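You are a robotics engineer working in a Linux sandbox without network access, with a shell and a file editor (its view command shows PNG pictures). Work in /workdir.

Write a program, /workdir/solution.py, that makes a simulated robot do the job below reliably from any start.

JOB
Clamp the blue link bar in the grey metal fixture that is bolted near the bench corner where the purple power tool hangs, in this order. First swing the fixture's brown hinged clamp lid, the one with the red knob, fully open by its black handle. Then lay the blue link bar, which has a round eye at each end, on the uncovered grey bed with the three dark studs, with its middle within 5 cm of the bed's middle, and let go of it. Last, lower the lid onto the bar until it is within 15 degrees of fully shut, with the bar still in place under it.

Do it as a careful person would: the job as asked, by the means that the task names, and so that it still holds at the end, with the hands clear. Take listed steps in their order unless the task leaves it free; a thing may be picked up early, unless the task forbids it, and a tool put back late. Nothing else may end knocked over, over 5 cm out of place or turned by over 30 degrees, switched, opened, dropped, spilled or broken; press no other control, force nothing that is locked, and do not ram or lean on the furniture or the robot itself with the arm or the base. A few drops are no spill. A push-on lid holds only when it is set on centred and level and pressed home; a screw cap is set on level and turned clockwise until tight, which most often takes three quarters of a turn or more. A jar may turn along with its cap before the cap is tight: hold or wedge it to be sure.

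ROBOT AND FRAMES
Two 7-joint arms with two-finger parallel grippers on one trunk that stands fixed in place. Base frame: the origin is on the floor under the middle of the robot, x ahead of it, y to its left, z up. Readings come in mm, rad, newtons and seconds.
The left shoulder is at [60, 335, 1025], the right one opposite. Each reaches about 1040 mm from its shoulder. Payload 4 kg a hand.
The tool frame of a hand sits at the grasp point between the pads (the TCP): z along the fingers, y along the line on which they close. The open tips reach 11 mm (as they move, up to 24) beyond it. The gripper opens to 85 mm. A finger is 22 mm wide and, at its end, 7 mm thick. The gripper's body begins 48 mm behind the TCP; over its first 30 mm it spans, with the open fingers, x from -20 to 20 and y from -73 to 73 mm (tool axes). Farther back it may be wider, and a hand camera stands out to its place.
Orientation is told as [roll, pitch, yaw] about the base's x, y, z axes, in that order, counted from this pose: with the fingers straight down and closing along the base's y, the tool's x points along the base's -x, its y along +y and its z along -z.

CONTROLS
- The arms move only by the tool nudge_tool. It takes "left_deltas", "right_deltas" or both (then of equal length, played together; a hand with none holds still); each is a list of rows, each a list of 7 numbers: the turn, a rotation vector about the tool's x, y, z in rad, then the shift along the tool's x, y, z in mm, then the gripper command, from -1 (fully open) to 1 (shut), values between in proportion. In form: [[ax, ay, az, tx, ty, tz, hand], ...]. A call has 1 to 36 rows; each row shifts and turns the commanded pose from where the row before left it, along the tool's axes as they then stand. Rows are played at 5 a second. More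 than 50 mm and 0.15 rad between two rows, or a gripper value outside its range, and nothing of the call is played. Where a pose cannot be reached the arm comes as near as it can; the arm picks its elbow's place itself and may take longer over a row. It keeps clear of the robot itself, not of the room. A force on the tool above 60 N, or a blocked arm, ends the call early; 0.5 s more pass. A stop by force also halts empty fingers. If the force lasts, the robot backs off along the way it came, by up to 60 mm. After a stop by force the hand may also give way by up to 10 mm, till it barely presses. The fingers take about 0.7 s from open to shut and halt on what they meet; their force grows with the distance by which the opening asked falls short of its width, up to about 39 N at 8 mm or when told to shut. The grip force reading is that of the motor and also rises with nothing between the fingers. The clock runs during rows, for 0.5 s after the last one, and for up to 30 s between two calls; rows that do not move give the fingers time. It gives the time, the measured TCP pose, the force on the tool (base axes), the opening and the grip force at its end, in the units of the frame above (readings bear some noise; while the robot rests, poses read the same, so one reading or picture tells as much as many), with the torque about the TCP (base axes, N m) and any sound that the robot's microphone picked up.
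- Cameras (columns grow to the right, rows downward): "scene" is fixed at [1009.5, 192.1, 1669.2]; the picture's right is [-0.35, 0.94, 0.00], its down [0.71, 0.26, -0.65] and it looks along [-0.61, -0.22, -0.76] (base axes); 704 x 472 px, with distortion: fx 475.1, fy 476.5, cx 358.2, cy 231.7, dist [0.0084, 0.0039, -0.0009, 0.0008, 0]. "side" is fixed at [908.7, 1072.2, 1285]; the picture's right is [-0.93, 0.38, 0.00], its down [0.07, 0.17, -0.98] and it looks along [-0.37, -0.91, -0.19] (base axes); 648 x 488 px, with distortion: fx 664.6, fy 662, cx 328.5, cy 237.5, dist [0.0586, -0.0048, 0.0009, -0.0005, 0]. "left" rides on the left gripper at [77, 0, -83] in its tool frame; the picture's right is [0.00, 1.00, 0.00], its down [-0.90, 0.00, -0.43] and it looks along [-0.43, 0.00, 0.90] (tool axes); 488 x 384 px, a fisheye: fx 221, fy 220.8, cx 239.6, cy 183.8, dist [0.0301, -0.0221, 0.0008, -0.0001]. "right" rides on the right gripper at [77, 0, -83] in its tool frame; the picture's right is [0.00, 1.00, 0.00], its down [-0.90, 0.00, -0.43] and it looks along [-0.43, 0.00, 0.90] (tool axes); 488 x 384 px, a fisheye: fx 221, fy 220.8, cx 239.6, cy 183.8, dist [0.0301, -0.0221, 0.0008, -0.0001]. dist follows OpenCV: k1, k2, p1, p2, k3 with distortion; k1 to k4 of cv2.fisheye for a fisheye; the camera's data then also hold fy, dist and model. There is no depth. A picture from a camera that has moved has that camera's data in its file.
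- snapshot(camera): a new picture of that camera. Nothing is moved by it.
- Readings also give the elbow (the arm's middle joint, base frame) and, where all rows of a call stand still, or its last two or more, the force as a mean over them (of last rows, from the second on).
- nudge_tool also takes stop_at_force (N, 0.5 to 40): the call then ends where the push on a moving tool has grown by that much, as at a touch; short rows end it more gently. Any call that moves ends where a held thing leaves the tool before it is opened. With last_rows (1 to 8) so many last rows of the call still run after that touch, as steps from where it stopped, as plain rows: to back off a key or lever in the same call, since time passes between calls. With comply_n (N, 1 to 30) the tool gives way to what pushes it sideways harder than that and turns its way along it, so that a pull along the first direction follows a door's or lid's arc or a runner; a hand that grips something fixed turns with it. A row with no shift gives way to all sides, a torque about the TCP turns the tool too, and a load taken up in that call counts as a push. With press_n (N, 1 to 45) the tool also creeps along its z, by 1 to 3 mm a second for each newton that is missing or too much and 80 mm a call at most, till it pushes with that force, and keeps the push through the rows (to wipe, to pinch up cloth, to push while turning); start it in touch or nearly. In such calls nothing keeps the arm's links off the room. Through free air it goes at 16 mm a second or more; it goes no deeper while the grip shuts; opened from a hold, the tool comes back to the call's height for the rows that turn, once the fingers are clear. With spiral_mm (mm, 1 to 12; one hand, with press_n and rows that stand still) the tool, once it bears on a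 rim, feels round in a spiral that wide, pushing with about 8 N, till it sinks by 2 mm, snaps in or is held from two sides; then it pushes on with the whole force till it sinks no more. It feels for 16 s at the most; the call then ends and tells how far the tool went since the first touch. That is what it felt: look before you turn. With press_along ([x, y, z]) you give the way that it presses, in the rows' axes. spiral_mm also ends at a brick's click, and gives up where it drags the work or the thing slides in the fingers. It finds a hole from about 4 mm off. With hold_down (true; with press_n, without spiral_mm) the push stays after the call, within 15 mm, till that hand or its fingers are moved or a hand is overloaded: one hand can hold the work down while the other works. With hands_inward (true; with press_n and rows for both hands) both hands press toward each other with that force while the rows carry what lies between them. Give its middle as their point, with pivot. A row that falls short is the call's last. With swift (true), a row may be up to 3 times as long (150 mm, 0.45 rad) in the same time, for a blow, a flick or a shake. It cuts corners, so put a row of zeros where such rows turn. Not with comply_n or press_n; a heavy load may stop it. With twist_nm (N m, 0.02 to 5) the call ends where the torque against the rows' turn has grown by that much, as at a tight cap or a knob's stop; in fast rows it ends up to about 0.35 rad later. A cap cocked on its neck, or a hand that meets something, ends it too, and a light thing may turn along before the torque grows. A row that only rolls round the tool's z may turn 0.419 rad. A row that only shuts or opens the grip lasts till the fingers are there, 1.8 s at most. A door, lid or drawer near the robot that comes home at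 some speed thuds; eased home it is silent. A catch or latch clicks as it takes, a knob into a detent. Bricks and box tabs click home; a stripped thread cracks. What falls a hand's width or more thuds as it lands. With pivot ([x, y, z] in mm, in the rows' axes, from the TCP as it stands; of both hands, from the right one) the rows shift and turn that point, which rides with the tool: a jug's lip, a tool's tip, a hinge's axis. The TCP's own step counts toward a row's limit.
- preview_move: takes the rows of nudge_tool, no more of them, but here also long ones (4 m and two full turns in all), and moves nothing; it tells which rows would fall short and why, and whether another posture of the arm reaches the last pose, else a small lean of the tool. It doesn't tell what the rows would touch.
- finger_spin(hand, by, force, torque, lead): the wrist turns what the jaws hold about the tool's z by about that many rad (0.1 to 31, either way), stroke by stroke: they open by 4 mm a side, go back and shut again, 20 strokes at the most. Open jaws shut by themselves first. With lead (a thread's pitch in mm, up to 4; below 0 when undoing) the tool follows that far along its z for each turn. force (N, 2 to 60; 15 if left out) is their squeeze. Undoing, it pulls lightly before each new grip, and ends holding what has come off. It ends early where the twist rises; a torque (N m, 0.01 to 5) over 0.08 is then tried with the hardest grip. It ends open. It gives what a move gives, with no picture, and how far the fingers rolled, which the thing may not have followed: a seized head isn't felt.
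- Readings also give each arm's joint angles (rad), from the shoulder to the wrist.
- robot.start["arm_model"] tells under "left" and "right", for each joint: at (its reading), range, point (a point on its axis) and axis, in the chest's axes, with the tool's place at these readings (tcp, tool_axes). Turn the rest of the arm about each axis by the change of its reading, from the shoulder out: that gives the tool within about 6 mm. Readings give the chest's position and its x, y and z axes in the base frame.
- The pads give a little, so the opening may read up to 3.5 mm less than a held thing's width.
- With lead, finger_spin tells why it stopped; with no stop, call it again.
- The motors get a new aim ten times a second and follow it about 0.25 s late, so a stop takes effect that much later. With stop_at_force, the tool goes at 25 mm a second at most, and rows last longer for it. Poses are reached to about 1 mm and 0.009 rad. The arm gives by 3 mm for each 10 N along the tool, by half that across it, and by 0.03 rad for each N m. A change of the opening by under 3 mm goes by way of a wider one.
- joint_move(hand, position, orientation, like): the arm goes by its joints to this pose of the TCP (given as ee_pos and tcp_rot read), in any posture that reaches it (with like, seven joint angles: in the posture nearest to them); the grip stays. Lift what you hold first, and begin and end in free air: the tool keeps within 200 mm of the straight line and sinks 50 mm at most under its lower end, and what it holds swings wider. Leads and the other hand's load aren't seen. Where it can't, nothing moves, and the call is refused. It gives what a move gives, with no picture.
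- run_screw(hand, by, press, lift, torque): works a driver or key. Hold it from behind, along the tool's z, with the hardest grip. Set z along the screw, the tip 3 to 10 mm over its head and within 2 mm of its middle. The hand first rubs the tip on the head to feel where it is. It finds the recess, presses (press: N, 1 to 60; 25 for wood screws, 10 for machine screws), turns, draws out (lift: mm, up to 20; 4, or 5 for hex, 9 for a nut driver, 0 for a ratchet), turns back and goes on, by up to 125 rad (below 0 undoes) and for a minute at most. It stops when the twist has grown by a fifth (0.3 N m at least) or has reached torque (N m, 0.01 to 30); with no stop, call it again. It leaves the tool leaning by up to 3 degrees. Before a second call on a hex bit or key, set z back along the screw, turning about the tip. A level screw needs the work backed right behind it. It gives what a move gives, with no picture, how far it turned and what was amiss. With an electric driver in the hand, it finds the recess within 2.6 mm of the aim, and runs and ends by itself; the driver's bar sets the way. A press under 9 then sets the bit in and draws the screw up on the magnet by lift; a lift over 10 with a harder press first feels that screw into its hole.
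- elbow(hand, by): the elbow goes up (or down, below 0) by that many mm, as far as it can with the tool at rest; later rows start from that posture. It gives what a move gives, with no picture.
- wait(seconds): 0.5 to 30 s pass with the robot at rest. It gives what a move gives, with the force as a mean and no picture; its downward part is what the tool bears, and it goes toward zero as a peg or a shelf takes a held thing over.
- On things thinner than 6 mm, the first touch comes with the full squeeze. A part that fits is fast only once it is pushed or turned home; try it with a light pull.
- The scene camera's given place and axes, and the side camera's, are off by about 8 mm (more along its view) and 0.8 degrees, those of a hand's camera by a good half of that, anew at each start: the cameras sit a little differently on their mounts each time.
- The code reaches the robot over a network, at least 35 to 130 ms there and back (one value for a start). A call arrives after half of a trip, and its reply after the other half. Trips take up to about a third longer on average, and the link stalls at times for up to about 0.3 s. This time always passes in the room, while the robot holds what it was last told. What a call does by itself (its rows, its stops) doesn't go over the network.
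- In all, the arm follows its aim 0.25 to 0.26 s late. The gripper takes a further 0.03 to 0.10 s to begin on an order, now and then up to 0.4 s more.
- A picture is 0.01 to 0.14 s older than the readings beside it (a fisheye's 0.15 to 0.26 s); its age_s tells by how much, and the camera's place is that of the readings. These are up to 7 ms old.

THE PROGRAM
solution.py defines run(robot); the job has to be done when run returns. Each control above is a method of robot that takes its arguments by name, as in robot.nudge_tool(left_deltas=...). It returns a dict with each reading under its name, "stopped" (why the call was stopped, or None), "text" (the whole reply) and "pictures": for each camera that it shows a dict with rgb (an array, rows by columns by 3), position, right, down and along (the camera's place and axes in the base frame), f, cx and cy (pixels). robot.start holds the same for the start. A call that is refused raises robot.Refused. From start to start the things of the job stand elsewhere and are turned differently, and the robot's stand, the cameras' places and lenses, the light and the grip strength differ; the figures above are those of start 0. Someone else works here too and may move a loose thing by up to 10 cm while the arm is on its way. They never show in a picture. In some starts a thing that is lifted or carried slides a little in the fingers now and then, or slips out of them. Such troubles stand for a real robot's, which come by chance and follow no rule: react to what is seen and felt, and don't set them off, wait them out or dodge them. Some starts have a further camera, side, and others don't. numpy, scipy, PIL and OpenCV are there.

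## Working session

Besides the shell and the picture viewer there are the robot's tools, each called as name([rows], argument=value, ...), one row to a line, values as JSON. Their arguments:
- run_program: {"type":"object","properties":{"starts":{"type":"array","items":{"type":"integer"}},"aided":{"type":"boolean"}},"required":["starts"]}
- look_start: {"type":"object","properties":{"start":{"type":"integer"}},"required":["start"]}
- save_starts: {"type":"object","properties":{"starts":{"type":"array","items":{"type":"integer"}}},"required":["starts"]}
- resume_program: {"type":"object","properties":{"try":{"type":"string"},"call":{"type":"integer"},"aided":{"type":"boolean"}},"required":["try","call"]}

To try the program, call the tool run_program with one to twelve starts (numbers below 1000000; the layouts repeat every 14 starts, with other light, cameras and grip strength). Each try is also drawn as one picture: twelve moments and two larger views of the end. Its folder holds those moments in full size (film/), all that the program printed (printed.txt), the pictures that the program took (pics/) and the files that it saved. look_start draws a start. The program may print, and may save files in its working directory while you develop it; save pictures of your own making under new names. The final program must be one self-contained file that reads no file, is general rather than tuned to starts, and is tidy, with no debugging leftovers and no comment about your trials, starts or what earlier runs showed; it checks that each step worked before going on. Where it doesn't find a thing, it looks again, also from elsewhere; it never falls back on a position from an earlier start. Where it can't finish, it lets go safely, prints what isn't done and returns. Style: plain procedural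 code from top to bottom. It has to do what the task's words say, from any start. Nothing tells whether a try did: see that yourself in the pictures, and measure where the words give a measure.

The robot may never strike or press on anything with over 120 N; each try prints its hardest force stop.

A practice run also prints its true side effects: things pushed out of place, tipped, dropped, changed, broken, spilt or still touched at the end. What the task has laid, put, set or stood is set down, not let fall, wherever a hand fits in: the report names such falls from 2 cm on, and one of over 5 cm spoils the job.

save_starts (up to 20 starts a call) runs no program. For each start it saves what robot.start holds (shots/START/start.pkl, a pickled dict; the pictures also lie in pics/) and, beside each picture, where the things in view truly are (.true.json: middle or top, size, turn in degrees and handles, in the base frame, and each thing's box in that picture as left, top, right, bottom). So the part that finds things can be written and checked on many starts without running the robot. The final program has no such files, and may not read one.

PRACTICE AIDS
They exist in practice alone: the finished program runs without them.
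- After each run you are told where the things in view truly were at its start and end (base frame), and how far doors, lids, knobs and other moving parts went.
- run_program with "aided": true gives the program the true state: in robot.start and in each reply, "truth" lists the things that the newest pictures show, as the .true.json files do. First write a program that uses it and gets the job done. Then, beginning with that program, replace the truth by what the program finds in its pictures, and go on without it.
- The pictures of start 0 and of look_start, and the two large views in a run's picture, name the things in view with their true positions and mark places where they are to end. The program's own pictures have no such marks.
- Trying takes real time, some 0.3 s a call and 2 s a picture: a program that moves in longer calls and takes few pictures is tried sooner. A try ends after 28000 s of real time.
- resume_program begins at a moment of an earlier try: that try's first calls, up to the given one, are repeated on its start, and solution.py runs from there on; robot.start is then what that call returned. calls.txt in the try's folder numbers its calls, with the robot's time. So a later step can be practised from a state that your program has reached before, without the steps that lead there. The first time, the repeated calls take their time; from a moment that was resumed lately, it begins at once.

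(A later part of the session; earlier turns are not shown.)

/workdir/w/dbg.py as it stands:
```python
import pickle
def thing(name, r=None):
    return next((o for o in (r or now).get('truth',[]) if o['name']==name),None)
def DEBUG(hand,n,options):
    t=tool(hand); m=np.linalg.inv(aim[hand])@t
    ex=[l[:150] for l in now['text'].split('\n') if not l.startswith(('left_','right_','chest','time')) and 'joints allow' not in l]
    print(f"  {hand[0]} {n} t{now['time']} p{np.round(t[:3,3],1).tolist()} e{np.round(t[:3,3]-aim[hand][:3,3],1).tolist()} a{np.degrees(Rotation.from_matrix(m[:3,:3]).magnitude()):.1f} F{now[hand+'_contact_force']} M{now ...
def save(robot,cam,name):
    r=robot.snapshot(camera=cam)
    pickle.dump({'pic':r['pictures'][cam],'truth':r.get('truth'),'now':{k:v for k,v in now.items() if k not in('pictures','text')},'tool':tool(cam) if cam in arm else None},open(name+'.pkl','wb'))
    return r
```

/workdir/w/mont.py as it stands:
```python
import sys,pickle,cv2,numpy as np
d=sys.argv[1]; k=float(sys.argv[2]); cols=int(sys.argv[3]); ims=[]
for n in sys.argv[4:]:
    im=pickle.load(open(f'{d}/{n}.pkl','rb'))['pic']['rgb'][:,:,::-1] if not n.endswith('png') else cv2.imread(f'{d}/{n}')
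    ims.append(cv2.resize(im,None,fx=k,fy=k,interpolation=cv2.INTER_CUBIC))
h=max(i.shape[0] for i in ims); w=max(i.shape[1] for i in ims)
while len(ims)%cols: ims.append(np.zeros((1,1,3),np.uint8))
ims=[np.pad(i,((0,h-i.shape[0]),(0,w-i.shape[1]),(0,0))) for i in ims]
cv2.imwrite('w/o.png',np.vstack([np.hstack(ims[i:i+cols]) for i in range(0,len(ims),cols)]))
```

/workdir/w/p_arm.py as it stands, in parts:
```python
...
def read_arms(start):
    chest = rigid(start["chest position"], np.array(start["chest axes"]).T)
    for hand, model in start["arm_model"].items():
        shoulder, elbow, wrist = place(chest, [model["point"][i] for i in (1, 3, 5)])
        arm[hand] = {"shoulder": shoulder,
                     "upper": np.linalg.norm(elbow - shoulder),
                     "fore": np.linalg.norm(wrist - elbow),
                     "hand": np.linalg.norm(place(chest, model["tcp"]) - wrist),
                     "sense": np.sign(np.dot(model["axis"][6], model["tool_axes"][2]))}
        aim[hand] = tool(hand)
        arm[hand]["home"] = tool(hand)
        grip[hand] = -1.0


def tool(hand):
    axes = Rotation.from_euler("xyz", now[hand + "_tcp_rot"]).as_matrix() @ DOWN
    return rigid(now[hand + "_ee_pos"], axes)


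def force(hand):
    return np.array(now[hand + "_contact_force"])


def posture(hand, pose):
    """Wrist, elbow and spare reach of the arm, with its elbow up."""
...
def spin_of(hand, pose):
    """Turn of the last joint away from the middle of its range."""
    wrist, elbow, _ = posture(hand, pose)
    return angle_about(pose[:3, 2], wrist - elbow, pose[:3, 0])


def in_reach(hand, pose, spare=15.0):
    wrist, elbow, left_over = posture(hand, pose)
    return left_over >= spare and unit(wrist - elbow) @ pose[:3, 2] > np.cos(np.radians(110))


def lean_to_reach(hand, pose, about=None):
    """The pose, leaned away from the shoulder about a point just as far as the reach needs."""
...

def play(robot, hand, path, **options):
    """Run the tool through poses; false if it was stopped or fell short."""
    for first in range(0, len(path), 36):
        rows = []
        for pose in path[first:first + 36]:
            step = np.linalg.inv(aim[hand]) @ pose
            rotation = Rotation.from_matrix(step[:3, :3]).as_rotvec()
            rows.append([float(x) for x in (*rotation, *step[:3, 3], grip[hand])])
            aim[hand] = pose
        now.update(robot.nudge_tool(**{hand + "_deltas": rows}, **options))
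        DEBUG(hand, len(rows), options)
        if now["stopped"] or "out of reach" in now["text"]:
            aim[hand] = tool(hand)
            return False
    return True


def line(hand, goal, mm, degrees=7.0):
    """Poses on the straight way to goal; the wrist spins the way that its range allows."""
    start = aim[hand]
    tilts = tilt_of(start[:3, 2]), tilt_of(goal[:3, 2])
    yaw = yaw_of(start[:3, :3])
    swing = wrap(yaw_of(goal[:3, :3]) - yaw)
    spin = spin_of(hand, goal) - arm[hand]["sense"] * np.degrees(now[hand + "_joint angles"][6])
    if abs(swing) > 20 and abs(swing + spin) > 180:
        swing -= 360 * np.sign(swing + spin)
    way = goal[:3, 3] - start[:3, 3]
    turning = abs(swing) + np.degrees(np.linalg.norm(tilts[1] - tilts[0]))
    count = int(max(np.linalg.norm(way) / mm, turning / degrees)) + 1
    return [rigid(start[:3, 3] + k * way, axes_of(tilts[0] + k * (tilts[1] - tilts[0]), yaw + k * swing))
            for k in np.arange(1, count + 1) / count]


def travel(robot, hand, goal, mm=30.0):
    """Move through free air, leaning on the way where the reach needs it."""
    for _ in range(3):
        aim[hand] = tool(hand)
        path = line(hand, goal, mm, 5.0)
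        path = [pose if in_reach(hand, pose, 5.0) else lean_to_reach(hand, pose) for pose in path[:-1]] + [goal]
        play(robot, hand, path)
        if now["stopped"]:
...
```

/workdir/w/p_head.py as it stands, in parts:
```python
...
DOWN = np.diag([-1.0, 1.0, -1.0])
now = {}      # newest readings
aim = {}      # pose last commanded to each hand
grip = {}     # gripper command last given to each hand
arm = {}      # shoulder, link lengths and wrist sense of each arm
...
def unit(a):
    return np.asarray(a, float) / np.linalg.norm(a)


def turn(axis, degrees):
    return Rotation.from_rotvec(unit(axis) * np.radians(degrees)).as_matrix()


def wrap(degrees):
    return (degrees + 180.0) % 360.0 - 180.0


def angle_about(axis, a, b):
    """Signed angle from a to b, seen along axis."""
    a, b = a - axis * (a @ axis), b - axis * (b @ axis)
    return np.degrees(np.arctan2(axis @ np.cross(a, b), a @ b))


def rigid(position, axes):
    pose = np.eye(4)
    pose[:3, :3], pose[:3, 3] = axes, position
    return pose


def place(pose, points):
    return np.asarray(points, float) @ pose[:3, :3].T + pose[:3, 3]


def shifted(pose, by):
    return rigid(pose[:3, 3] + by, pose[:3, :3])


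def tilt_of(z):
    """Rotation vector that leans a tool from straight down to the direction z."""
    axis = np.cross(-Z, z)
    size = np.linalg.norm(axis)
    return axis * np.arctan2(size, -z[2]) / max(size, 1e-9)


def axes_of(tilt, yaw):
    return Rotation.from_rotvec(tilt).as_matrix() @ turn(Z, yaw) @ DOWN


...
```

```bash
cd /workdir; cut -c1-250 runs/004_start0/printed.txt | sed -e 's/p\[/[/; s/, /,/g' | head -78
```

```text
  l 19 t4.5 [330.9,330.2,1199.0] e[0.9,0.2,-1.0] a0.2 F[0.3,0.3,-0.3] M[-0.05,-0.01,0.01] w85.2 spin89/93  
  r 1 t5.2 [347.6,-146.0,1199.8] e[0.3,-1.1,-0.2] a0.0 F[0.0,-0.2,0.3] M[0.01,0.0,0.0] w85.0 spin-146/-148  
  r 15 t8.9 [604.9,-105.3,1172.4] e[-0.6,1.1,0.0] a0.2 F[0.6,0.3,0.5] M[-0.05,0.01,0.02] w85.0 spin-92/-95  
  r 19 t13.3 [580.6,-92.9,1170.6] e[0.1,-0.1,-0.7] a0.2 F[0.5,-0.8,0.5] M[-0.02,0.02,-0.02] w85.0 spin-0/-7  
  r 19 t17.8 [587.0,-64.7,1171.8] e[0.9,0.2,-0.6] a0.1 F[0.2,0.2,-0.2] M[0.03,0.03,0.01] w85.0 spin92/83  
  r 36 t25.7 [536.8,-87.0,1146.6] e[-1.1,-0.8,0.3] a0.3 F[-0.4,-0.3,0.4] M[0.02,0.01,-0.02] w85.0 spin-79/-82  
  r 6 t27.5 [528.7,-89.5,1143.9] e[-1.0,0.2,1.9] a0.1 F[0.0,-0.4,2.0] M[0.0,-0.05,-0.03] w85.0 spin-107/-110  
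  r 1 t28.5 [528.9,-89.7,1142.6] e[-0.8,0.0,0.6] a0.2 F[-0.1,0.1,0.1] M[-0.01,-0.02,-0.01] w60.2 spin-107/-110  
  r 3 t29.7 [528.9,-89.7,1142.6] e[-0.8,0.0,0.6] a0.2 F[-0.1,-0.2,-0.3] M[0.0,0.02,0.01] w60.2 spin-107/-110  
  r 8 t31.9 [527.5,-86.9,1097.9] e[0.2,0.4,0.9] a0.3 F[-1.2,-0.3,0.7] M[0.02,-0.02,-0.02] w60.2 spin-117/-115  
  r 16 t35.8 [545.6,-105.4,1042.4] e[0.6,-0.4,0.4] a0.3 F[-0.2,-0.3,-0.6] M[-0.01,0.05,0.0] w60.2 spin-123/-121 {'stop_at_force': 8} 
False
  r 1 t37.0 [545.3,-105.6,1042.6] e[0.3,-0.6,0.6] a0.2 F[0.5,-0.8,1.7] M[-0.36,0.46,0.26] w29.0 spin-123/-121  
  r 3 t38.2 [545.3,-105.6,1042.6] e[0.3,-0.6,0.6] a0.2 F[-0.4,-1.3,0.2] M[0.07,-0.09,-0.03] w29.0 spin-123/-121  
  r 6 t40.0 [531.7,-91.8,1049.9] e[6.3,-6.3,-2.0] a1.0 F[9.4,-7.7,-4.0] M[-0.34,-0.09,-0.05] w29.0 spin-118/-119  
   lid 10.3 9.7 rad -0.3 tan -12.7 v 1.2
  r 6 t41.8 [511.2,-71.2,1054.6] e[6.5,-6.4,0.2] a1.4 F[9.3,-6.7,-2.3] M[-0.16,-0.23,-0.1] w29.0 spin-109/-111  
   lid 25.4 24.7 rad -1.9 tan -11.4 v 1.8
  r 6 t43.6 [490.2,-50.6,1051.8] e[5.9,-6.3,2.6] a1.1 F[9.2,-7.2,1.2] M[0.05,-0.39,-0.16] w29.0 spin-97/-99  
   lid 40.4 39.7 rad -1.5 tan -11.6 v 1.4
  r 6 t45.4 [470.2,-30.2,1040.9] e[4.7,-4.7,4.2] a1.4 F[5.3,-6.3,4.7] M[-0.1,-0.21,-0.06] w29.0 spin-81/-84  
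   lid 56.0 55.4 rad 0.2 tan -9.5 v -0.7
  r 6 t47.1 [451.7,-11.9,1021.7] e[2.1,-2.2,4.0] a1.2 F[1.2,-5.6,5.6] M[0.21,-0.5,0.08] w29.0 spin-65/-70  
   lid 72.5 71.9 rad 0.5 tan -7.4 v -3.1
  r 5 t48.7 [440.7,-0.7,1002.3] e[0.9,-0.9,3.5] a1.1 F[1.4,-4.3,5.6] M[0.21,-0.48,0.29] w29.0 spin-55/-60  
   lid 85.1 84.7 rad -0.4 tan -6.9 v -2.1
  r 10 t51.5 [434.3,5.6,983.3] e[2.2,-2.2,9.7] a1.1 F[-0.9,-2.4,1.3] M[-0.15,0.09,-0.01] w29.0 spin-47/-54 {'stop_at_force': 10} ["stopped in row 10 (right hand): the force on the tool changed by as much as was asked; the commanded pose now 
   lid 95.8 95.0 rad -0.5 tan -1.6 v -2.3
  r 3 t52.7 [434.3,5.6,983.3] e[0.0,0.0,0.0] a0.3 F[1.0,-3.3,-0.6] M[0.13,-0.22,0.15] w29.0 spin-47/-54  
  r 1 t54.3 [434.3,5.6,983.3] e[0.0,0.0,0.0] a0.3 F[0.4,-0.4,0.0] M[-0.01,-0.04,0.02] w59.9 spin-47/-54  
  r 3 t55.5 [434.3,5.6,983.3] e[0.0,0.0,0.0] a0.3 F[-0.3,0.7,0.2] M[0.01,0.0,0.01] w59.9 spin-47/-54  
  r 3 t56.7 [417.0,23.9,1044.6] e[0.4,0.6,1.3] a0.6 F[-0.5,-0.7,0.5] M[-0.06,-0.04,-0.01] w59.9 spin-54/-60  
  r 12 t59.9 [377.9,-28.5,1172.1] e[-0.8,0.1,0.1] a0.3 F[-0.3,0.4,0.2] M[0.0,-0.01,0.04] w59.9 spin-91/-94  
  r 11 t62.6 [329.6,-330.5,1197.4] e[-0.4,-0.5,-2.6] a0.3 F[0.3,-0.5,-0.6] M[-0.03,0.03,0.0] w59.4 spin-89/-86  
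  l 14 t66.1 [591.3,15.4,1212.4] e[0.4,1.5,0.4] a0.6 F[-0.1,-0.1,-0.4] M[0.06,0.03,0.02] w85.2 spin59/54  
  l 9 t68.8 [614.5,-40.6,1124.7] e[-0.3,-1.9,-0.4] a0.3 F[0.7,0.1,-0.4] M[0.04,0.0,0.0] w85.2 spin95/85  
  l 19 t73.3 [581.1,-44.9,1116.9] e[0.4,-0.3,-0.9] a0.4 F[-0.9,0.9,-0.4] M[0.03,0.01,0.0] w85.2 spin3/-3  
  l 19 t77.8 [584.9,-78.8,1127.6] e[0.4,-0.3,0.1] a0.2 F[-0.1,-0.2,0.6] M[-0.01,0.03,-0.03] w85.2 spin-90/-90  
  l 8 t80.1 [725.7,93.7,1142.1] e[0.5,2.1,0.1] a0.3 F[0.2,-0.7,-1.8] M[-0.05,0.0,-0.03] w85.2 spin-70/-70  
  l 19 t84.5 [658.7,143.7,1038.6] e[-1.5,-0.8,-0.6] a0.2 F[0.8,0.1,-0.3] M[-0.01,-0.01,0.05] w85.2 spin-0/-2  
{'name': 'link arm','centre': [690.0,135.0,907.0],'size': [119.0,32.0,14.0],'yaw': 40.0,'tilt': 0,'foot_top_z': [900.0,914.0]}
  l 1 t85.8 [658.7,143.4,1039.6] e[-1.5,-1.1,0.4] a0.3 F[-1.0,-0.2,-0.3] M[-0.01,-0.01,0.0] w45.3 spin-0/-2  
  l 3 t87.0 [658.7,143.4,1039.6] e[-1.5,-1.1,0.4] a0.3 F[0.0,0.0,0.5] M[0.0,0.03,-0.01] w45.3 spin-0/-2  
  l 12 t90.0 [699.8,142.0,986.0] e[0.6,-0.7,0.0] a0.4 F[-0.3,-0.1,-0.4] M[-0.02,0.0,0.02] w45.3 spin-57/-56  
{'name': 'link arm','centre': [690.0,135.0,907.0],'size': [119.0,32.0,14.0],'yaw': 40.0,'tilt': 0,'foot_top_z': [900.0,914.0]}
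  l 2 t91.1 [700.0,144.3,940.6] e[0.8,1.6,-0.4] a0.5 F[-0.7,-0.2,0.4] M[-0.01,0.01,-0.03] w45.3 spin-56/-56  
  l 7 t93.3 [698.5,143.4,921.7] e[-0.7,0.7,7.7] a0.4 F[-0.9,-0.6,0.8] M[-0.03,0.02,-0.01] w45.3 spin-56/-56 {'stop_at_force': 5} ["stopped in row 7 (left hand): the force on the tool changed by as much as was asked; the commanded pose now li
  l 3 t94.5 [698.7,143.5,921.7] e[0.2,0.1,0.0] a0.1 F[0.2,0.2,-1.0] M[0.0,0.0,-0.03] w45.3 spin-56/-56  
touch True
  l 1 t95.4 [699.0,143.5,927.2] e[0.5,0.1,0.0] a0.1 F[-1.0,-0.4,-0.7] M[0.01,0.03,-0.02] w45.3 spin-56/-56  
[12.35809467  0.72628928 20.2       ]
  l 1 t96.6 [698.9,143.5,926.7] e[0.4,0.1,-0.5] a0.1 F[-0.4,-0.4,-0.3] M[0.02,0.02,0.01] w0.0 spin-56/-56  
  l 3 t97.8 [699.0,143.5,927.0] e[0.5,0.1,-0.2] a0.1 F[-0.7,0.0,-0.4] M[0.02,-0.01,0.0] w0.0 spin-56/-56  
  l 5 t99.4 [698.3,142.6,970.5] e[-0.7,-0.9,-1.5] a0.0 F[-1.2,-0.6,0.2] M[0.03,-0.01,-0.02] w0.0 spin-56/-56  
  l 6 t101.3 [734.7,80.9,1020.8] e[1.4,1.1,1.4] a0.5 F[-0.3,0.1,-0.6] M[0.03,-0.02,0.02] w0.0 spin-61/-61  
  l 12 t104.3 [610.9,-40.5,1021.2] e[-1.5,0.6,1.8] a0.2 F[0.1,0.0,-0.6] M[0.0,-0.01,-0.01] w0.0 spin-76/-75  
  l 3 t105.7 [641.7,-71.1,1023.6] e[-0.3,-0.3,-0.4] a0.3 F[0.4,0.4,-0.5] M[0.06,0.02,0.0] w0.0 spin-77/-76  
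  l 9 t108.3 [648.4,-77.7,998.4] e[-2.1,1.5,7.3] a0.4 F[-0.5,0.8,-0.3] M[0.03,0.03,0.01] w0.0 spin-77/-76 {'stop_at_force': 4} ["stopped in row 9 (left hand): the force on the tool changed by as much as was asked; the commanded pose now lies
  l 3 t109.4 [648.6,-77.8,998.5] e[0.2,-0.1,0.1] a0.0 F[-0.7,-0.3,0.5] M[0.02,-0.01,0.02] w0.0 spin-77/-76  
touch True
at [119.42583313  83.57690933  -3.17953306]
  l 1 t110.5 [648.7,-77.8,998.4] e[0.3,-0.1,0.0] a0.0 F[0.5,-0.4,0.7] M[-0.01,0.02,-0.01] w32.0 spin-77/-76  
  l 3 t111.7 [648.7,-77.8,998.5] e[0.3,-0.1,0.1] a0.0 F[-0.7,0.4,0.3] M[0.01,0.02,0.01] w32.0 spin-77/-76  
  l 6 t113.5 [639.2,-67.2,1036.5] e[0.2,0.9,0.4] a0.1 F[0.6,-0.9,0.2] M[0.04,0.0,0.02] w32.0 spin-77/-76  
  l 1 t115.1 [639.2,-67.3,1036.1] e[0.2,0.8,0.0] a0.0 F[-0.1,-0.5,-0.5] M[0.01,0.01,0.01] w85.0 spin-77/-76  
  l 3 t116.3 [639.2,-67.3,1036.1] e[0.2,0.8,0.0] a0.0 F[0.4,0.1,-0.1] M[0.0,-0.02,-0.01] w85.0 spin-77/-76  
  l 2 t117.3 [625.7,-53.2,1092.4] e[1.0,-0.4,-0.1] a0.1 F[0.0,-0.8,-0.8] M[-0.03,-0.05,0.01] w85.0 spin-77/-76  
{'name': 'link arm','centre': [642.0,99.0,907.0],'size': [119.0,32.0,14.0],'yaw': 52.0,'tilt': 0,'foot_top_z': [900.0,914.0]}
{'name': 'link arm','centre': [642.0,99.0,907.0],'size': [119.0,32.0,14.0],'yaw': 52.0,'tilt': 0,'foot_top_z': [900.0,914.0]}
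  l 7 t130.0 [724.1,91.0,1161.5] e[-1.1,-0.6,-0.5] a0.7 F[0.0,-0.4,-0.2] M[-0.01,0.0,0.0] w85.0 spin-62/-61  
  l 32 t137.0 [329.5,330.6,1196.6] e[-0.5,0.6,-3.4] a0.3 F[0.1,0.8,0.0] M[-0.02,-0.01,0.03] w85.0 spin89/92  
  r 11 t140.1 [378.2,-27.5,1170.4] e[-0.5,1.1,-1.6] a0.2 F[0.2,-0.4,0.0] M[0.01,-0.05,-0.01] w59.4 spin-91/-94  
  r 13 t143.2 [417.4,22.5,1044.7] e[0.8,-0.8,1.4] a0.2 F[0.7,0.0,0.1] M[0.0,-0.03,-0.01] w59.4 spin-53/-59  
  r 17 t147.3 [435.4,6.0,985.1] e[1.1,0.4,1.8] a0.1 F[-0.8,0.1,-0.4] M[-0.02,0.02,-0.03] w59.4 spin-47/-54 {'stop_at_force': 8} 
False
  r 1 t148.5 [434.4,5.3,986.2] e[0.1,-0.3,2.9] a0.2 F[-3.8,-3.6,-0.3] M[0.12,-0.43,0.36] w29.8 spin-47/-54  
  r 3 t149.7 [434.5,5.3,986.1] e[0.2,-0.3,2.8] a0.1 F[-3.4,-0.2,2.3] M[-0.26,0.35,-0.26] w29.8 spin-47/-54  
  r 6 t151.5 [441.5,-2.0,1005.9] e[-2.9,2.5,-3.1] a0.7 F[-6.2,2.3,-7.7] M[-0.04,0.35,0.04] w29.8 spin-58/-63  
```

View /workdir/runs/004_start0/film.png

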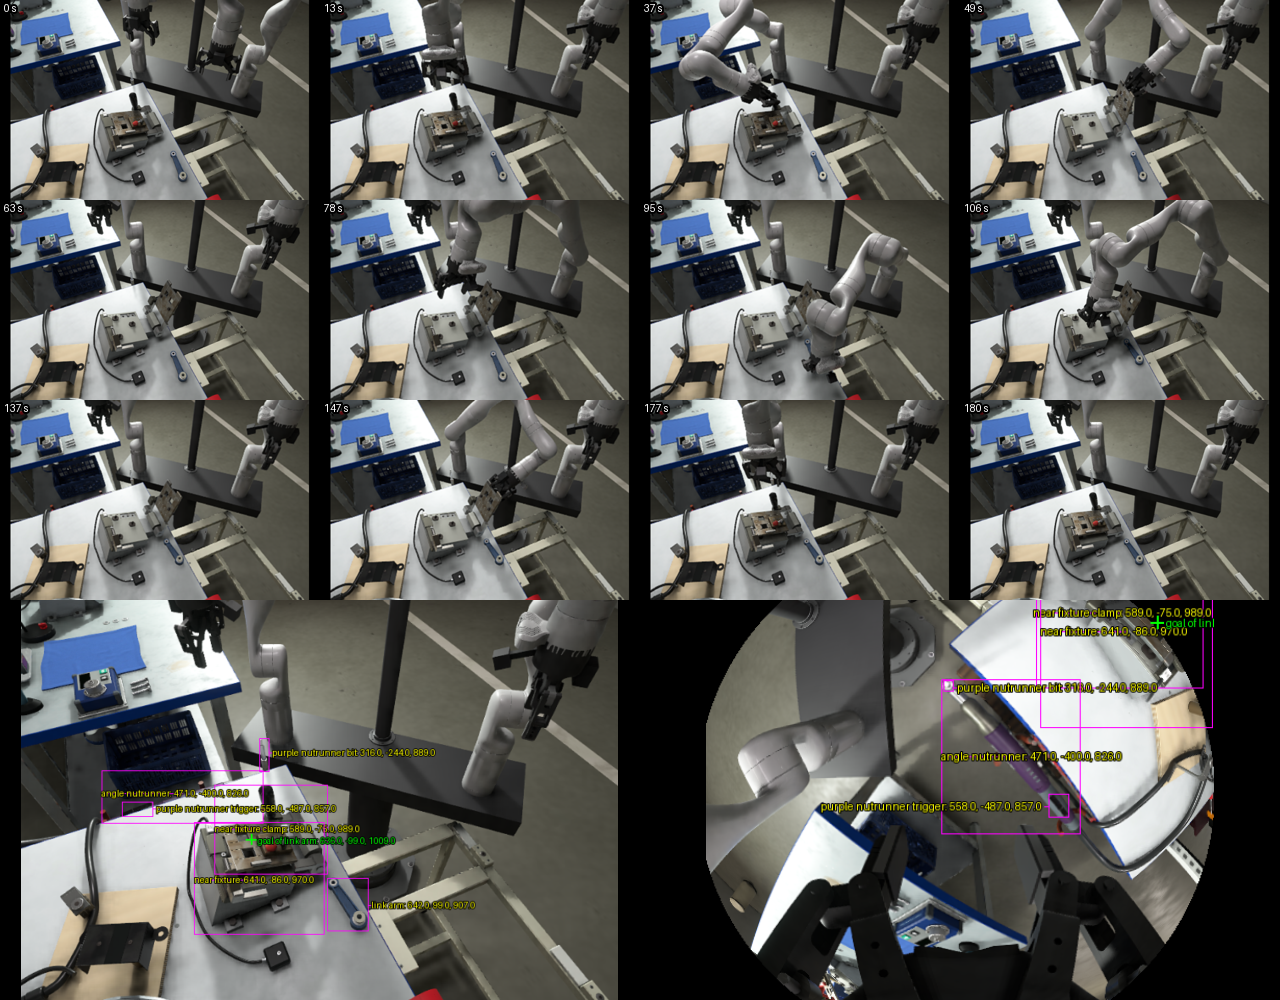

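```bash
cd /workdir; python3 w/mont.py runs/004_start0 1 3 c0 c1 c2 d0 d1 d2; python3 - <<'E'
import pickle
for n in 'c0 c1 c2 d0 d1 d2'.split():
    d=pickle.load(open(f'runs/004_start0/{n}.pkl','rb')); print(n,[(o['centre'],o['yaw']) for o in d['truth'] if o['name']=='link arm'])
E
```

```text
c0 [([690.0, 135.0, 907.0], 40.0)]
c1 [([690.0, 135.0, 907.0], 40.0)]
c2 [([648.0, 96.0, 907.0], 41.0)]
d0 [([642.0, 99.0, 907.0], 52.0)]
d1 [([642.0, 99.0, 907.0], 52.0)]
d2 [([642.0, 99.0, 907.0], 52.0)]
```

View /workdir/w/o.png

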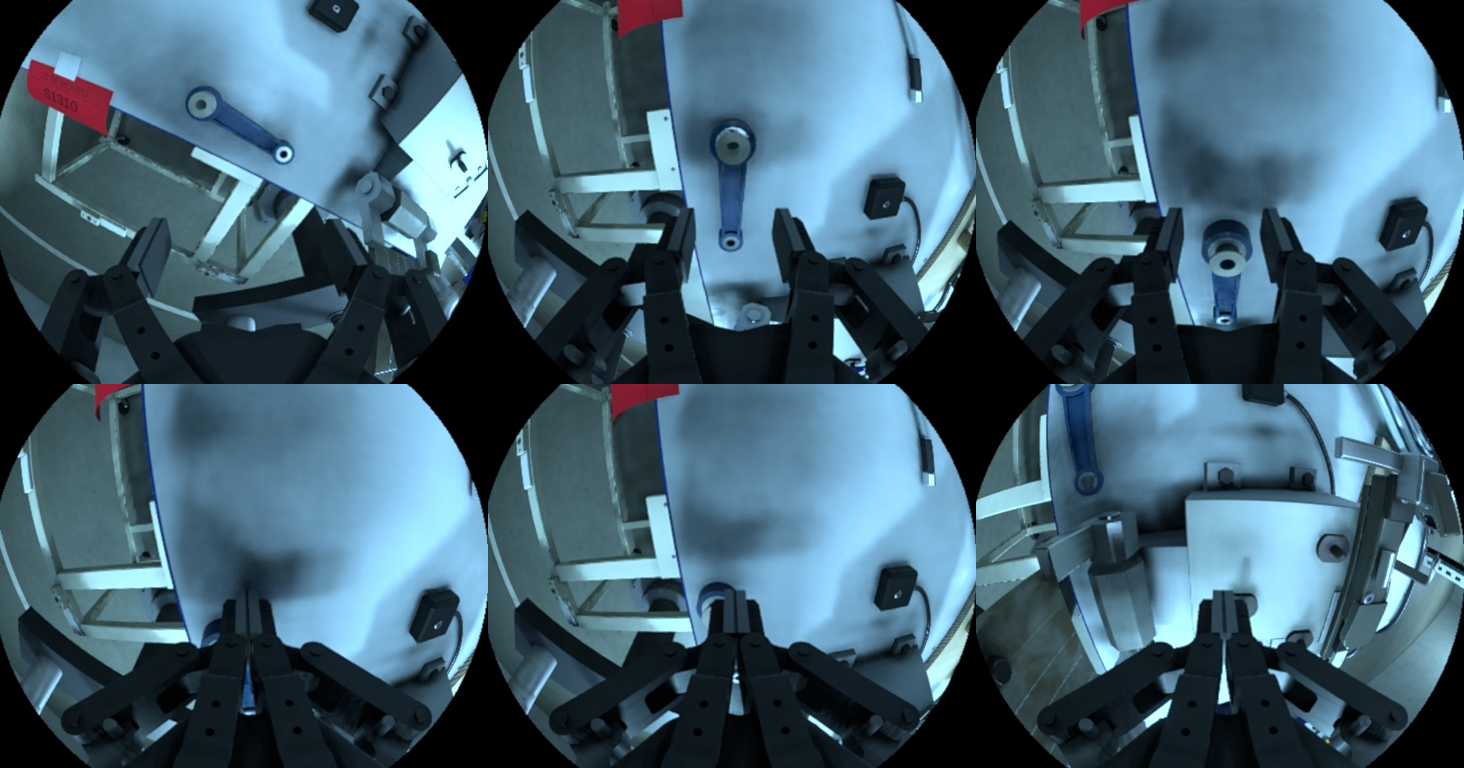

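```bash
cd /workdir; python3 - <<'E'
s=open('w/p_head.py').read()
a=s.index('def tilt_of')
s=s[:a]+'''def axes_of(yaw, tilt=np.zeros(3)):
    """Tool axes: straight down, leaned by a rotation vector, then turned about the vertical."""
    return turn(Z, yaw) @ Rotation.from_rotvec(tilt).as_matrix() @ DOWN


def yaw_and_tilt(axes):
    """The inverse of axes_of."""
    x, y, z, w = Rotation.from_matrix(axes @ DOWN).as_quat()
    yaw = np.degrees(2 * np.arctan2(z, w))
    return yaw, Rotation.from_matrix(turn(Z, -yaw) @ axes @ DOWN).as_rotvec()

'''
open('w/p_head.py','w').write(s)
s=open('w/p_arm.py').read()
a=s.index('def play')
s=s[:a].replace('        arm[hand]["home"] = tool(hand)\n','')+'''def play(robot, hand, path, **options):
    """Run the tool through poses; false if it was stopped or fell short."""
    rows = []
    for pose in path:
        step = np.linalg.inv(aim[hand]) @ pose
        rotation = Rotation.from_matrix(step[:3, :3]).as_rotvec()
        parts = int(max(np.linalg.norm(rotation) / 0.14, np.linalg.norm(step[:3, 3]) / 45)) + 1
        for k in range(parts):
            shift = Rotation.from_rotvec(-rotation * k / parts).apply(step[:3, 3] / parts)
            rows.append([float(x) for x in (*rotation / parts, *shift, grip[hand])])
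        aim[hand] = pose
    for first in range(0, len(rows), 36):
        now.update(robot.nudge_tool(**{hand + "_deltas": rows[first:first + 36]}, **options))
        DEBUG(hand, len(rows), options)
        if now["stopped"] or "out of reach" in now["text"]:
            aim[hand] = tool(hand)
            return False
    return True


def line(hand, goal, mm):
    """Poses on the straight way to goal; the wrist spins the way that its range allows."""
    start = aim[hand]
    yaw, tilt = yaw_and_tilt(start[:3, :3])
    goal_yaw, goal_tilt = yaw_and_tilt(goal[:3, :3])
    swing = wrap(goal_yaw - yaw)
    spin = spin_of(hand, goal) - arm[hand]["sense"] * np.degrees(now[hand + "_joint angles"][6])
    if abs(swing + spin) > 180:
        swing -= 360 * np.sign(swing + spin)
    way = goal[:3, 3] - start[:3, 3]
    turning = np.hypot(swing, np.degrees(np.linalg.norm(goal_tilt - tilt)))
    count = int(max(np.linalg.norm(way) / mm, turning / min(7.0, 0.3 * mm))) + 1
    return [rigid(start[:3, 3] + k * way, axes_of(yaw + k * swing, tilt + k * (goal_tilt - tilt)))
            for k in np.arange(1, count + 1) / count]


def travel(robot, hand, goal, mm=30.0):
    """Move through free air, leaning where the reach needs it; false if the goal was missed."""
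    goal = lean_to_reach(hand, goal)
    for _ in range(3):
        aim[hand] = tool(hand)
        play(robot, hand, [lean_to_reach(hand, pose) for pose in line(hand, goal, mm)])
        miss = np.linalg.inv(goal) @ tool(hand)
        if np.linalg.norm(miss[:3, 3]) < 6 and Rotation.from_matrix(miss[:3, :3]).magnitude() < 0.04:
            return True
        if now["stopped"]:
            break
    return False


def feel(robot, hand, goal, newtons, mm=3.0):
    """Move slowly to goal; true if the tool was stopped twice at one place on the way."""
    stop = np.full(3, np.inf)
    for _ in range(6):
        play(robot, hand, line(hand, goal, mm), stop_at_force=newtons)
        if not now["stopped"]:
            return False
        if np.linalg.norm(tool(hand)[:3, 3] - stop) < 1.5:
            break
        stop = tool(hand)[:3, 3]
    return True


def set_fingers(robot, hand, width):
    grip[hand] = float(np.clip(1 - width / 42.5, -1, 1))
    play(robot, hand, [aim[hand]])
    play(robot, hand, [aim[hand]] * 2)
    return now[hand + "_width"]

'''
s=s.replace('spare=15.0','spare=8.0')
open('w/p_arm.py','w').write(s)
E
cat > w/p_plan.py <<'E'

# ---------------------------------------------------------------- planning

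CAMERA = np.array([77.0, 0.0, -83.0])
TIP = 22.5
BENCH = rigid([0, 0, -42], np.eye(3))
SLOPE = rigid([0, 0, 0], turn(Y, -20))
BED = SLOPE @ rigid([0, 0, -7.5], np.eye(3))
OPEN = 95.0
SOLID_BLOCKS = [[(49, 0, -100), (215, 155, -8)], [(180, 0, -20), (215, 200, 25)], [(120, 160, 10), (205, 197, 60)],
                [(-22, -3, -45), (49, 147, 0)], [(-22, -3, 0), (22, 147, 22)]]
LID_BLOCKS = [[(0, -12, -3), (190, 135, 50)], [(0, 120, -3), (60, 147, 15)]]
FEET_BLOCKS = [[(50, 150, -42), (200, 192, -28)]]


def lid_turn(degrees):
    return rigid([0, 0, 0], turn(-Y, degrees))


def view_pose(hand, target, distance, spin, lean=np.eye(3)):
    """Tool pose from which the hand camera sees target clear of the fingers."""
    axes = lean @ axes_of(angle_about(Z, -X, target - arm[hand]["shoulder"]) + spin)
    sight = turn(Y, -12) @ Z
    return lean_to_reach(hand, rigid(target - axes @ (CAMERA + distance * sight), axes), target)


def clearance(hand, pose, width, fixture):
    """Least room between the hand or forearm and the open fixture or the bench."""
    side = width / 2
    balls = np.array([(0, sign * (side + y), z, radius) for sign in (-1, 1)
                      for y, z, radius in ((3, 14, 9), (7, -10, 13), (14, -35, 17), (14, -65, 22))]
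                     + [(0, 0, -72, 27), (0, 0, -115, 44), (77, 0, -92, 27), (0, 0, -170, 60), (0, 0, -240, 50)])
    wrist, elbow, _ = posture(hand, pose)
    centres = np.vstack([place(pose, balls[:, :3]), np.linspace(wrist, elbow, 5)])
    radii = np.append(balls[:, 3], [58] * 5)
    above_bench = place(np.linalg.inv(fixture @ BENCH), centres)[:, 2] - radii
    room = above_bench[radii > 15].min()
    for frame, blocks in ((SLOPE, SOLID_BLOCKS), (lid_turn(OPEN) @ SLOPE, LID_BLOCKS), (np.eye(4), FEET_BLOCKS)):
        local = place(np.linalg.inv(fixture @ frame), centres)
        for low, high in blocks:
            gaps = np.linalg.norm(local - np.clip(local, low, high), axis=1) - radii
            room = min(room, gaps.min())
    return room


def bar_grasp(along, flip, pitch, roll=0.0, skew=0.0):
    """Tool pose in the bar's frame with the finger tips just above the bar's underside, and the opening."""
    width = 38 + 0.8 * abs(skew)
    axes = turn(Z, skew) @ turn(X, roll) @ turn(Y, pitch) @ axes_of(flip)
    height = 2.5 + 11 * abs(axes[2, 0]) + (width / 2 + 7) * abs(axes[2, 1])
    return rigid([along, 0, height] - TIP * axes[:, 2], axes), width


def choose_grasp(bar, fixture):
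    """The most upright grasp of the bar's shaft that is in reach and clear of the fixture."""
    choices = [(abs(along - 10) / 15 + abs(pitch) / 10 + abs(roll) / 2 + abs(skew) / 7
                + 3 * (abs(pitch) > 15 or roll != 0), along, pitch, roll, skew)
               for along in (10, 0, -10, -25) for pitch in range(-55, 56, 5)
               for roll in (0, -4, 4, -8, 8, -12, 12) for skew in (0, -10, 10, -20, 20, -30, 30, -40, 40)
               if along + 28 * np.tan(np.radians(pitch)) < 24]
    for _, along, pitch, roll, skew in sorted(choices):
        found = []
        for flip in (0, 180):
            grasp, width = bar_grasp(along, flip, pitch, roll, skew)
            pose = bar @ grasp
            if (in_reach("left", shifted(pose, 15 * bar[:3, 2])) and abs(spin_of("left", pose)) < 140
                    and clearance("left", pose, width, fixture) > 1):
                found.append((abs(spin_of("left", pose)), flip, pose, width))
        if found:
            _, flip, pose, width = min(found, key=lambda item: item[0])
            print('GRASP', along, flip, pitch, roll, skew, round(clearance("left", pose, width, fixture)))
            return pose, width, bar_grasp(along, flip, pitch)[0], abs(pitch) <= 15
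    return None

E
cat > w/e4.py <<'E'
cnt=[0]
def look_bar(robot,tag,F):
    cnt[0]+=1
    r=save(robot,'left',f'{tag}{cnt[0]:02d}')
    b=thing('link arm',r)
    if b is None: b=thing('link arm',robot.snapshot(camera='scene'))
    print('BAR',tag,b['centre'],b['yaw'],b['tilt'],np.round(place(np.linalg.inv(F),b['centre'])))
    return rigid(np.array(b['centre'])-7*Z,turn(Z,b['yaw']))
def swing(robot,F,G,a0,a1,step=3.0,**kw):
    n=int(abs(a1-a0)/step)+1
    ok=play(robot,'right',[F@lid_turn(a)@G for a in np.linspace(a0,a1,n+1)[1:]],**kw)
    t=np.linalg.inv(F)@tool('right'); a=angle_about(-Y,G[:3,3],t[:3,3]); f=F[:3,:3].T@force('right'); r=unit(t[:3,3]*[1,0,1])
    print('LID',round(a,1),(thing('near fixture clamp') or {}).get('now'),'rad',round(f@r,1),'tan',round(f@np.cross(-Y,r),1),'v',round(f[1],1))
    return ok,a
def pick(robot,F,Q):
    for k in range(4):
        travel(robot,'left',view_pose('left',Q[:3,3],220,0)); Q=look_bar(robot,'c',F)
        g=choose_grasp(Q,F)
        if g is None: print('NO GRASP'); return None
        pose,width,K,upright=g
        set_fingers(robot,'left',width)
        for h in (70,22):
            travel(robot,'left',shifted(pose,h*Z),30 if h>50 else 12); Q2=look_bar(robot,'c',F)
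            if np.abs(Q2-Q)[:3,3].max()>4: break
        else:
            print('touch',feel(robot,'left',shifted(pose,-10*Z),4),tool('left')[2,3]-pose[2,3])
            play(robot,'left',[shifted(aim['left'],3*Z)]); look_bar(robot,'c',F)
            w=set_fingers(robot,'left',0); look_bar(robot,'d',F)
            if w>10: return K,upright
            set_fingers(robot,'left',width)
        Q=Q2
        travel(robot,'left',shifted(tool('left'),70*Z))
def run(robot):
    now.update(robot.start); read_arms(robot.start)
    F=rigid(thing('near fixture clamp')['pivot'],turn(Z,-45)); B=F@BED
    bar=thing('link arm'); Q=rigid(bar['centre'],turn(Z,bar['yaw']))
    lpark=rigid([330,330,1200],axes_of(-90)); rpark=rigid([330,-330,1200],axes_of(90))
    lpark=rigid([330,330,1200],axes_of(90)); rpark=rigid([330,-330,1200],axes_of(-90))
    travel(robot,'left',lpark)
    travel(robot,'right',shifted(tool('right'),Z*(1200-tool('right')[2,3])))
    T=place(F,[80,70,60])
    for i,s in enumerate((-90,0,90)):
        travel(robot,'right',view_pose('right',T,260,s)); save(robot,'right',f'a{i}')
    G=rigid([51.6,3.5,100],turn(Y,43)@DOWN)
    travel(robot,'right',F@rigid([30,3.5,200],DOWN))
    set_fingers(robot,'right',60)
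    travel(robot,'right',F@shifted(G,[-25,0,55])); save(robot,'right','a3')
    print(feel(robot,'right',F@G,8,5))
    set_fingers(robot,'right',0)
    for a in range(0,75,25): swing(robot,F,G,a,a+25)
    swing(robot,F,G,75,90)
    ok,a=swing(robot,F,G,90,105,1.0,stop_at_force=8)
    set_fingers(robot,'right',60)
    H=tool('right')
    travel(robot,'right',shifted(H,F[:3,:3]@[-15,0,60]))
    travel(robot,'right',F@rigid([-120,-60,230],DOWN))
    travel(robot,'right',rpark); save(robot,'scene','s0')
    T=place(B,[117,75,0])
    travel(robot,'left',rigid(place(F,[0,120,270]),lpark[:3,:3]))
    for i,s in enumerate((-90,0,90)):
        travel(robot,'left',view_pose('left',T,250,s,B[:3,:3]@F[:3,:3].T)); save(robot,'left',f'b{i}')
    travel(robot,'left',rigid(place(F,[40,290,200]),tool('left')[:3,:3]))
    for k in range(3):
        g=pick(robot,F,Q)
        if g is None: return
        K,upright=g
        if upright:
            travel(robot,'left',shifted(tool('left'),40*Z),10); look_bar(robot,'d',F)
            gate=F@rigid([40,290,55],SLOPE[:3,:3]@turn(Z,90))@K
            travel(robot,'left',rigid(gate[:3,3],tool('left')[:3,:3]),15)
            travel(robot,'left',gate,20); look_bar(robot,'d',F)
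            if now['left_width']>10: break
        else:
            travel(robot,'left',shifted(tool('left'),30*Z),10); look_bar(robot,'d',F)
            Q=F@BENCH@rigid([25,265,0],turn(Z,0 if K[0,2]>0 else 180))
            travel(robot,'left',shifted(Q@K,30*Z),15); look_bar(robot,'d',F)
            print('touch',feel(robot,'left',shifted(Q@K,-10*Z),5),tool('left')[2,3]-(Q@K)[2,3])
        set_fingers(robot,'left',38)
        travel(robot,'left',shifted(tool('left'),70*Z),12)
        Q=look_bar(robot,'c',F)
    onbed=lambda e,v,n: B@rigid([e,v,n],turn(Z,90))@K
    travel(robot,'left',onbed(78,84,35),15); look_bar(robot,'d',F)
    travel(robot,'left',onbed(119,84,25),15); look_bar(robot,'d',F); save(robot,'scene','s1')
    print('touch',feel(robot,'left',onbed(119,84,-10),6)); print('AT',(np.linalg.inv(B)@tool('left')@np.linalg.inv(K))[:3,3])
    look_bar(robot,'d',F)
    set_fingers(robot,'left',32)
    travel(robot,'left',shifted(tool('left'),40*B[:3,2]),8);look_bar(robot,'e',F)
    set_fingers(robot,'left',85)
    travel(robot,'left',shifted(tool('left'),60*B[:3,2]));look_bar(robot,'e',F)
    travel(robot,'left',view_pose('left',T,250,0,B[:3,:3]@F[:3,:3].T));look_bar(robot,'e',F)
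    travel(robot,'left',rigid(place(F,[40,290,240]),tool('left')[:3,:3]))
    travel(robot,'left',lpark); save(robot,'scene','s2')
    travel(robot,'right',F@rigid([-120,-60,230],DOWN))
    travel(robot,'right',shifted(H,F[:3,:3]@[-15,0,60])); save(robot,'right','f0')
    print(feel(robot,'right',H,8,5)); set_fingers(robot,'right',0)
    G=np.linalg.inv(F@lid_turn(95))@tool('right')
    for a in range(95,20,-25): swing(robot,F,G,a,a-25)
    save(robot,'right','f1')
    ok,a=swing(robot,F,G,20,-5,0.75,stop_at_force=5)
    set_fingers(robot,'right',60)
    travel(robot,'right',shifted(tool('right'),F[:3,:3]@[-25,0,55]))
    travel(robot,'right',F@rigid([30,3.5,200],DOWN))
    T=place(F,[80,70,60])
    for i,s in enumerate((-90,0)):
        travel(robot,'right',view_pose('right',T,260,s)); save(robot,'right',f'g{i}')
    travel(robot,'right',rpark); save(robot,'scene','s3')
E
cat w/p_head.py w/p_arm.py w/p_plan.py w/dbg.py w/e4.py > solution.py
```

```text
(no output)
```

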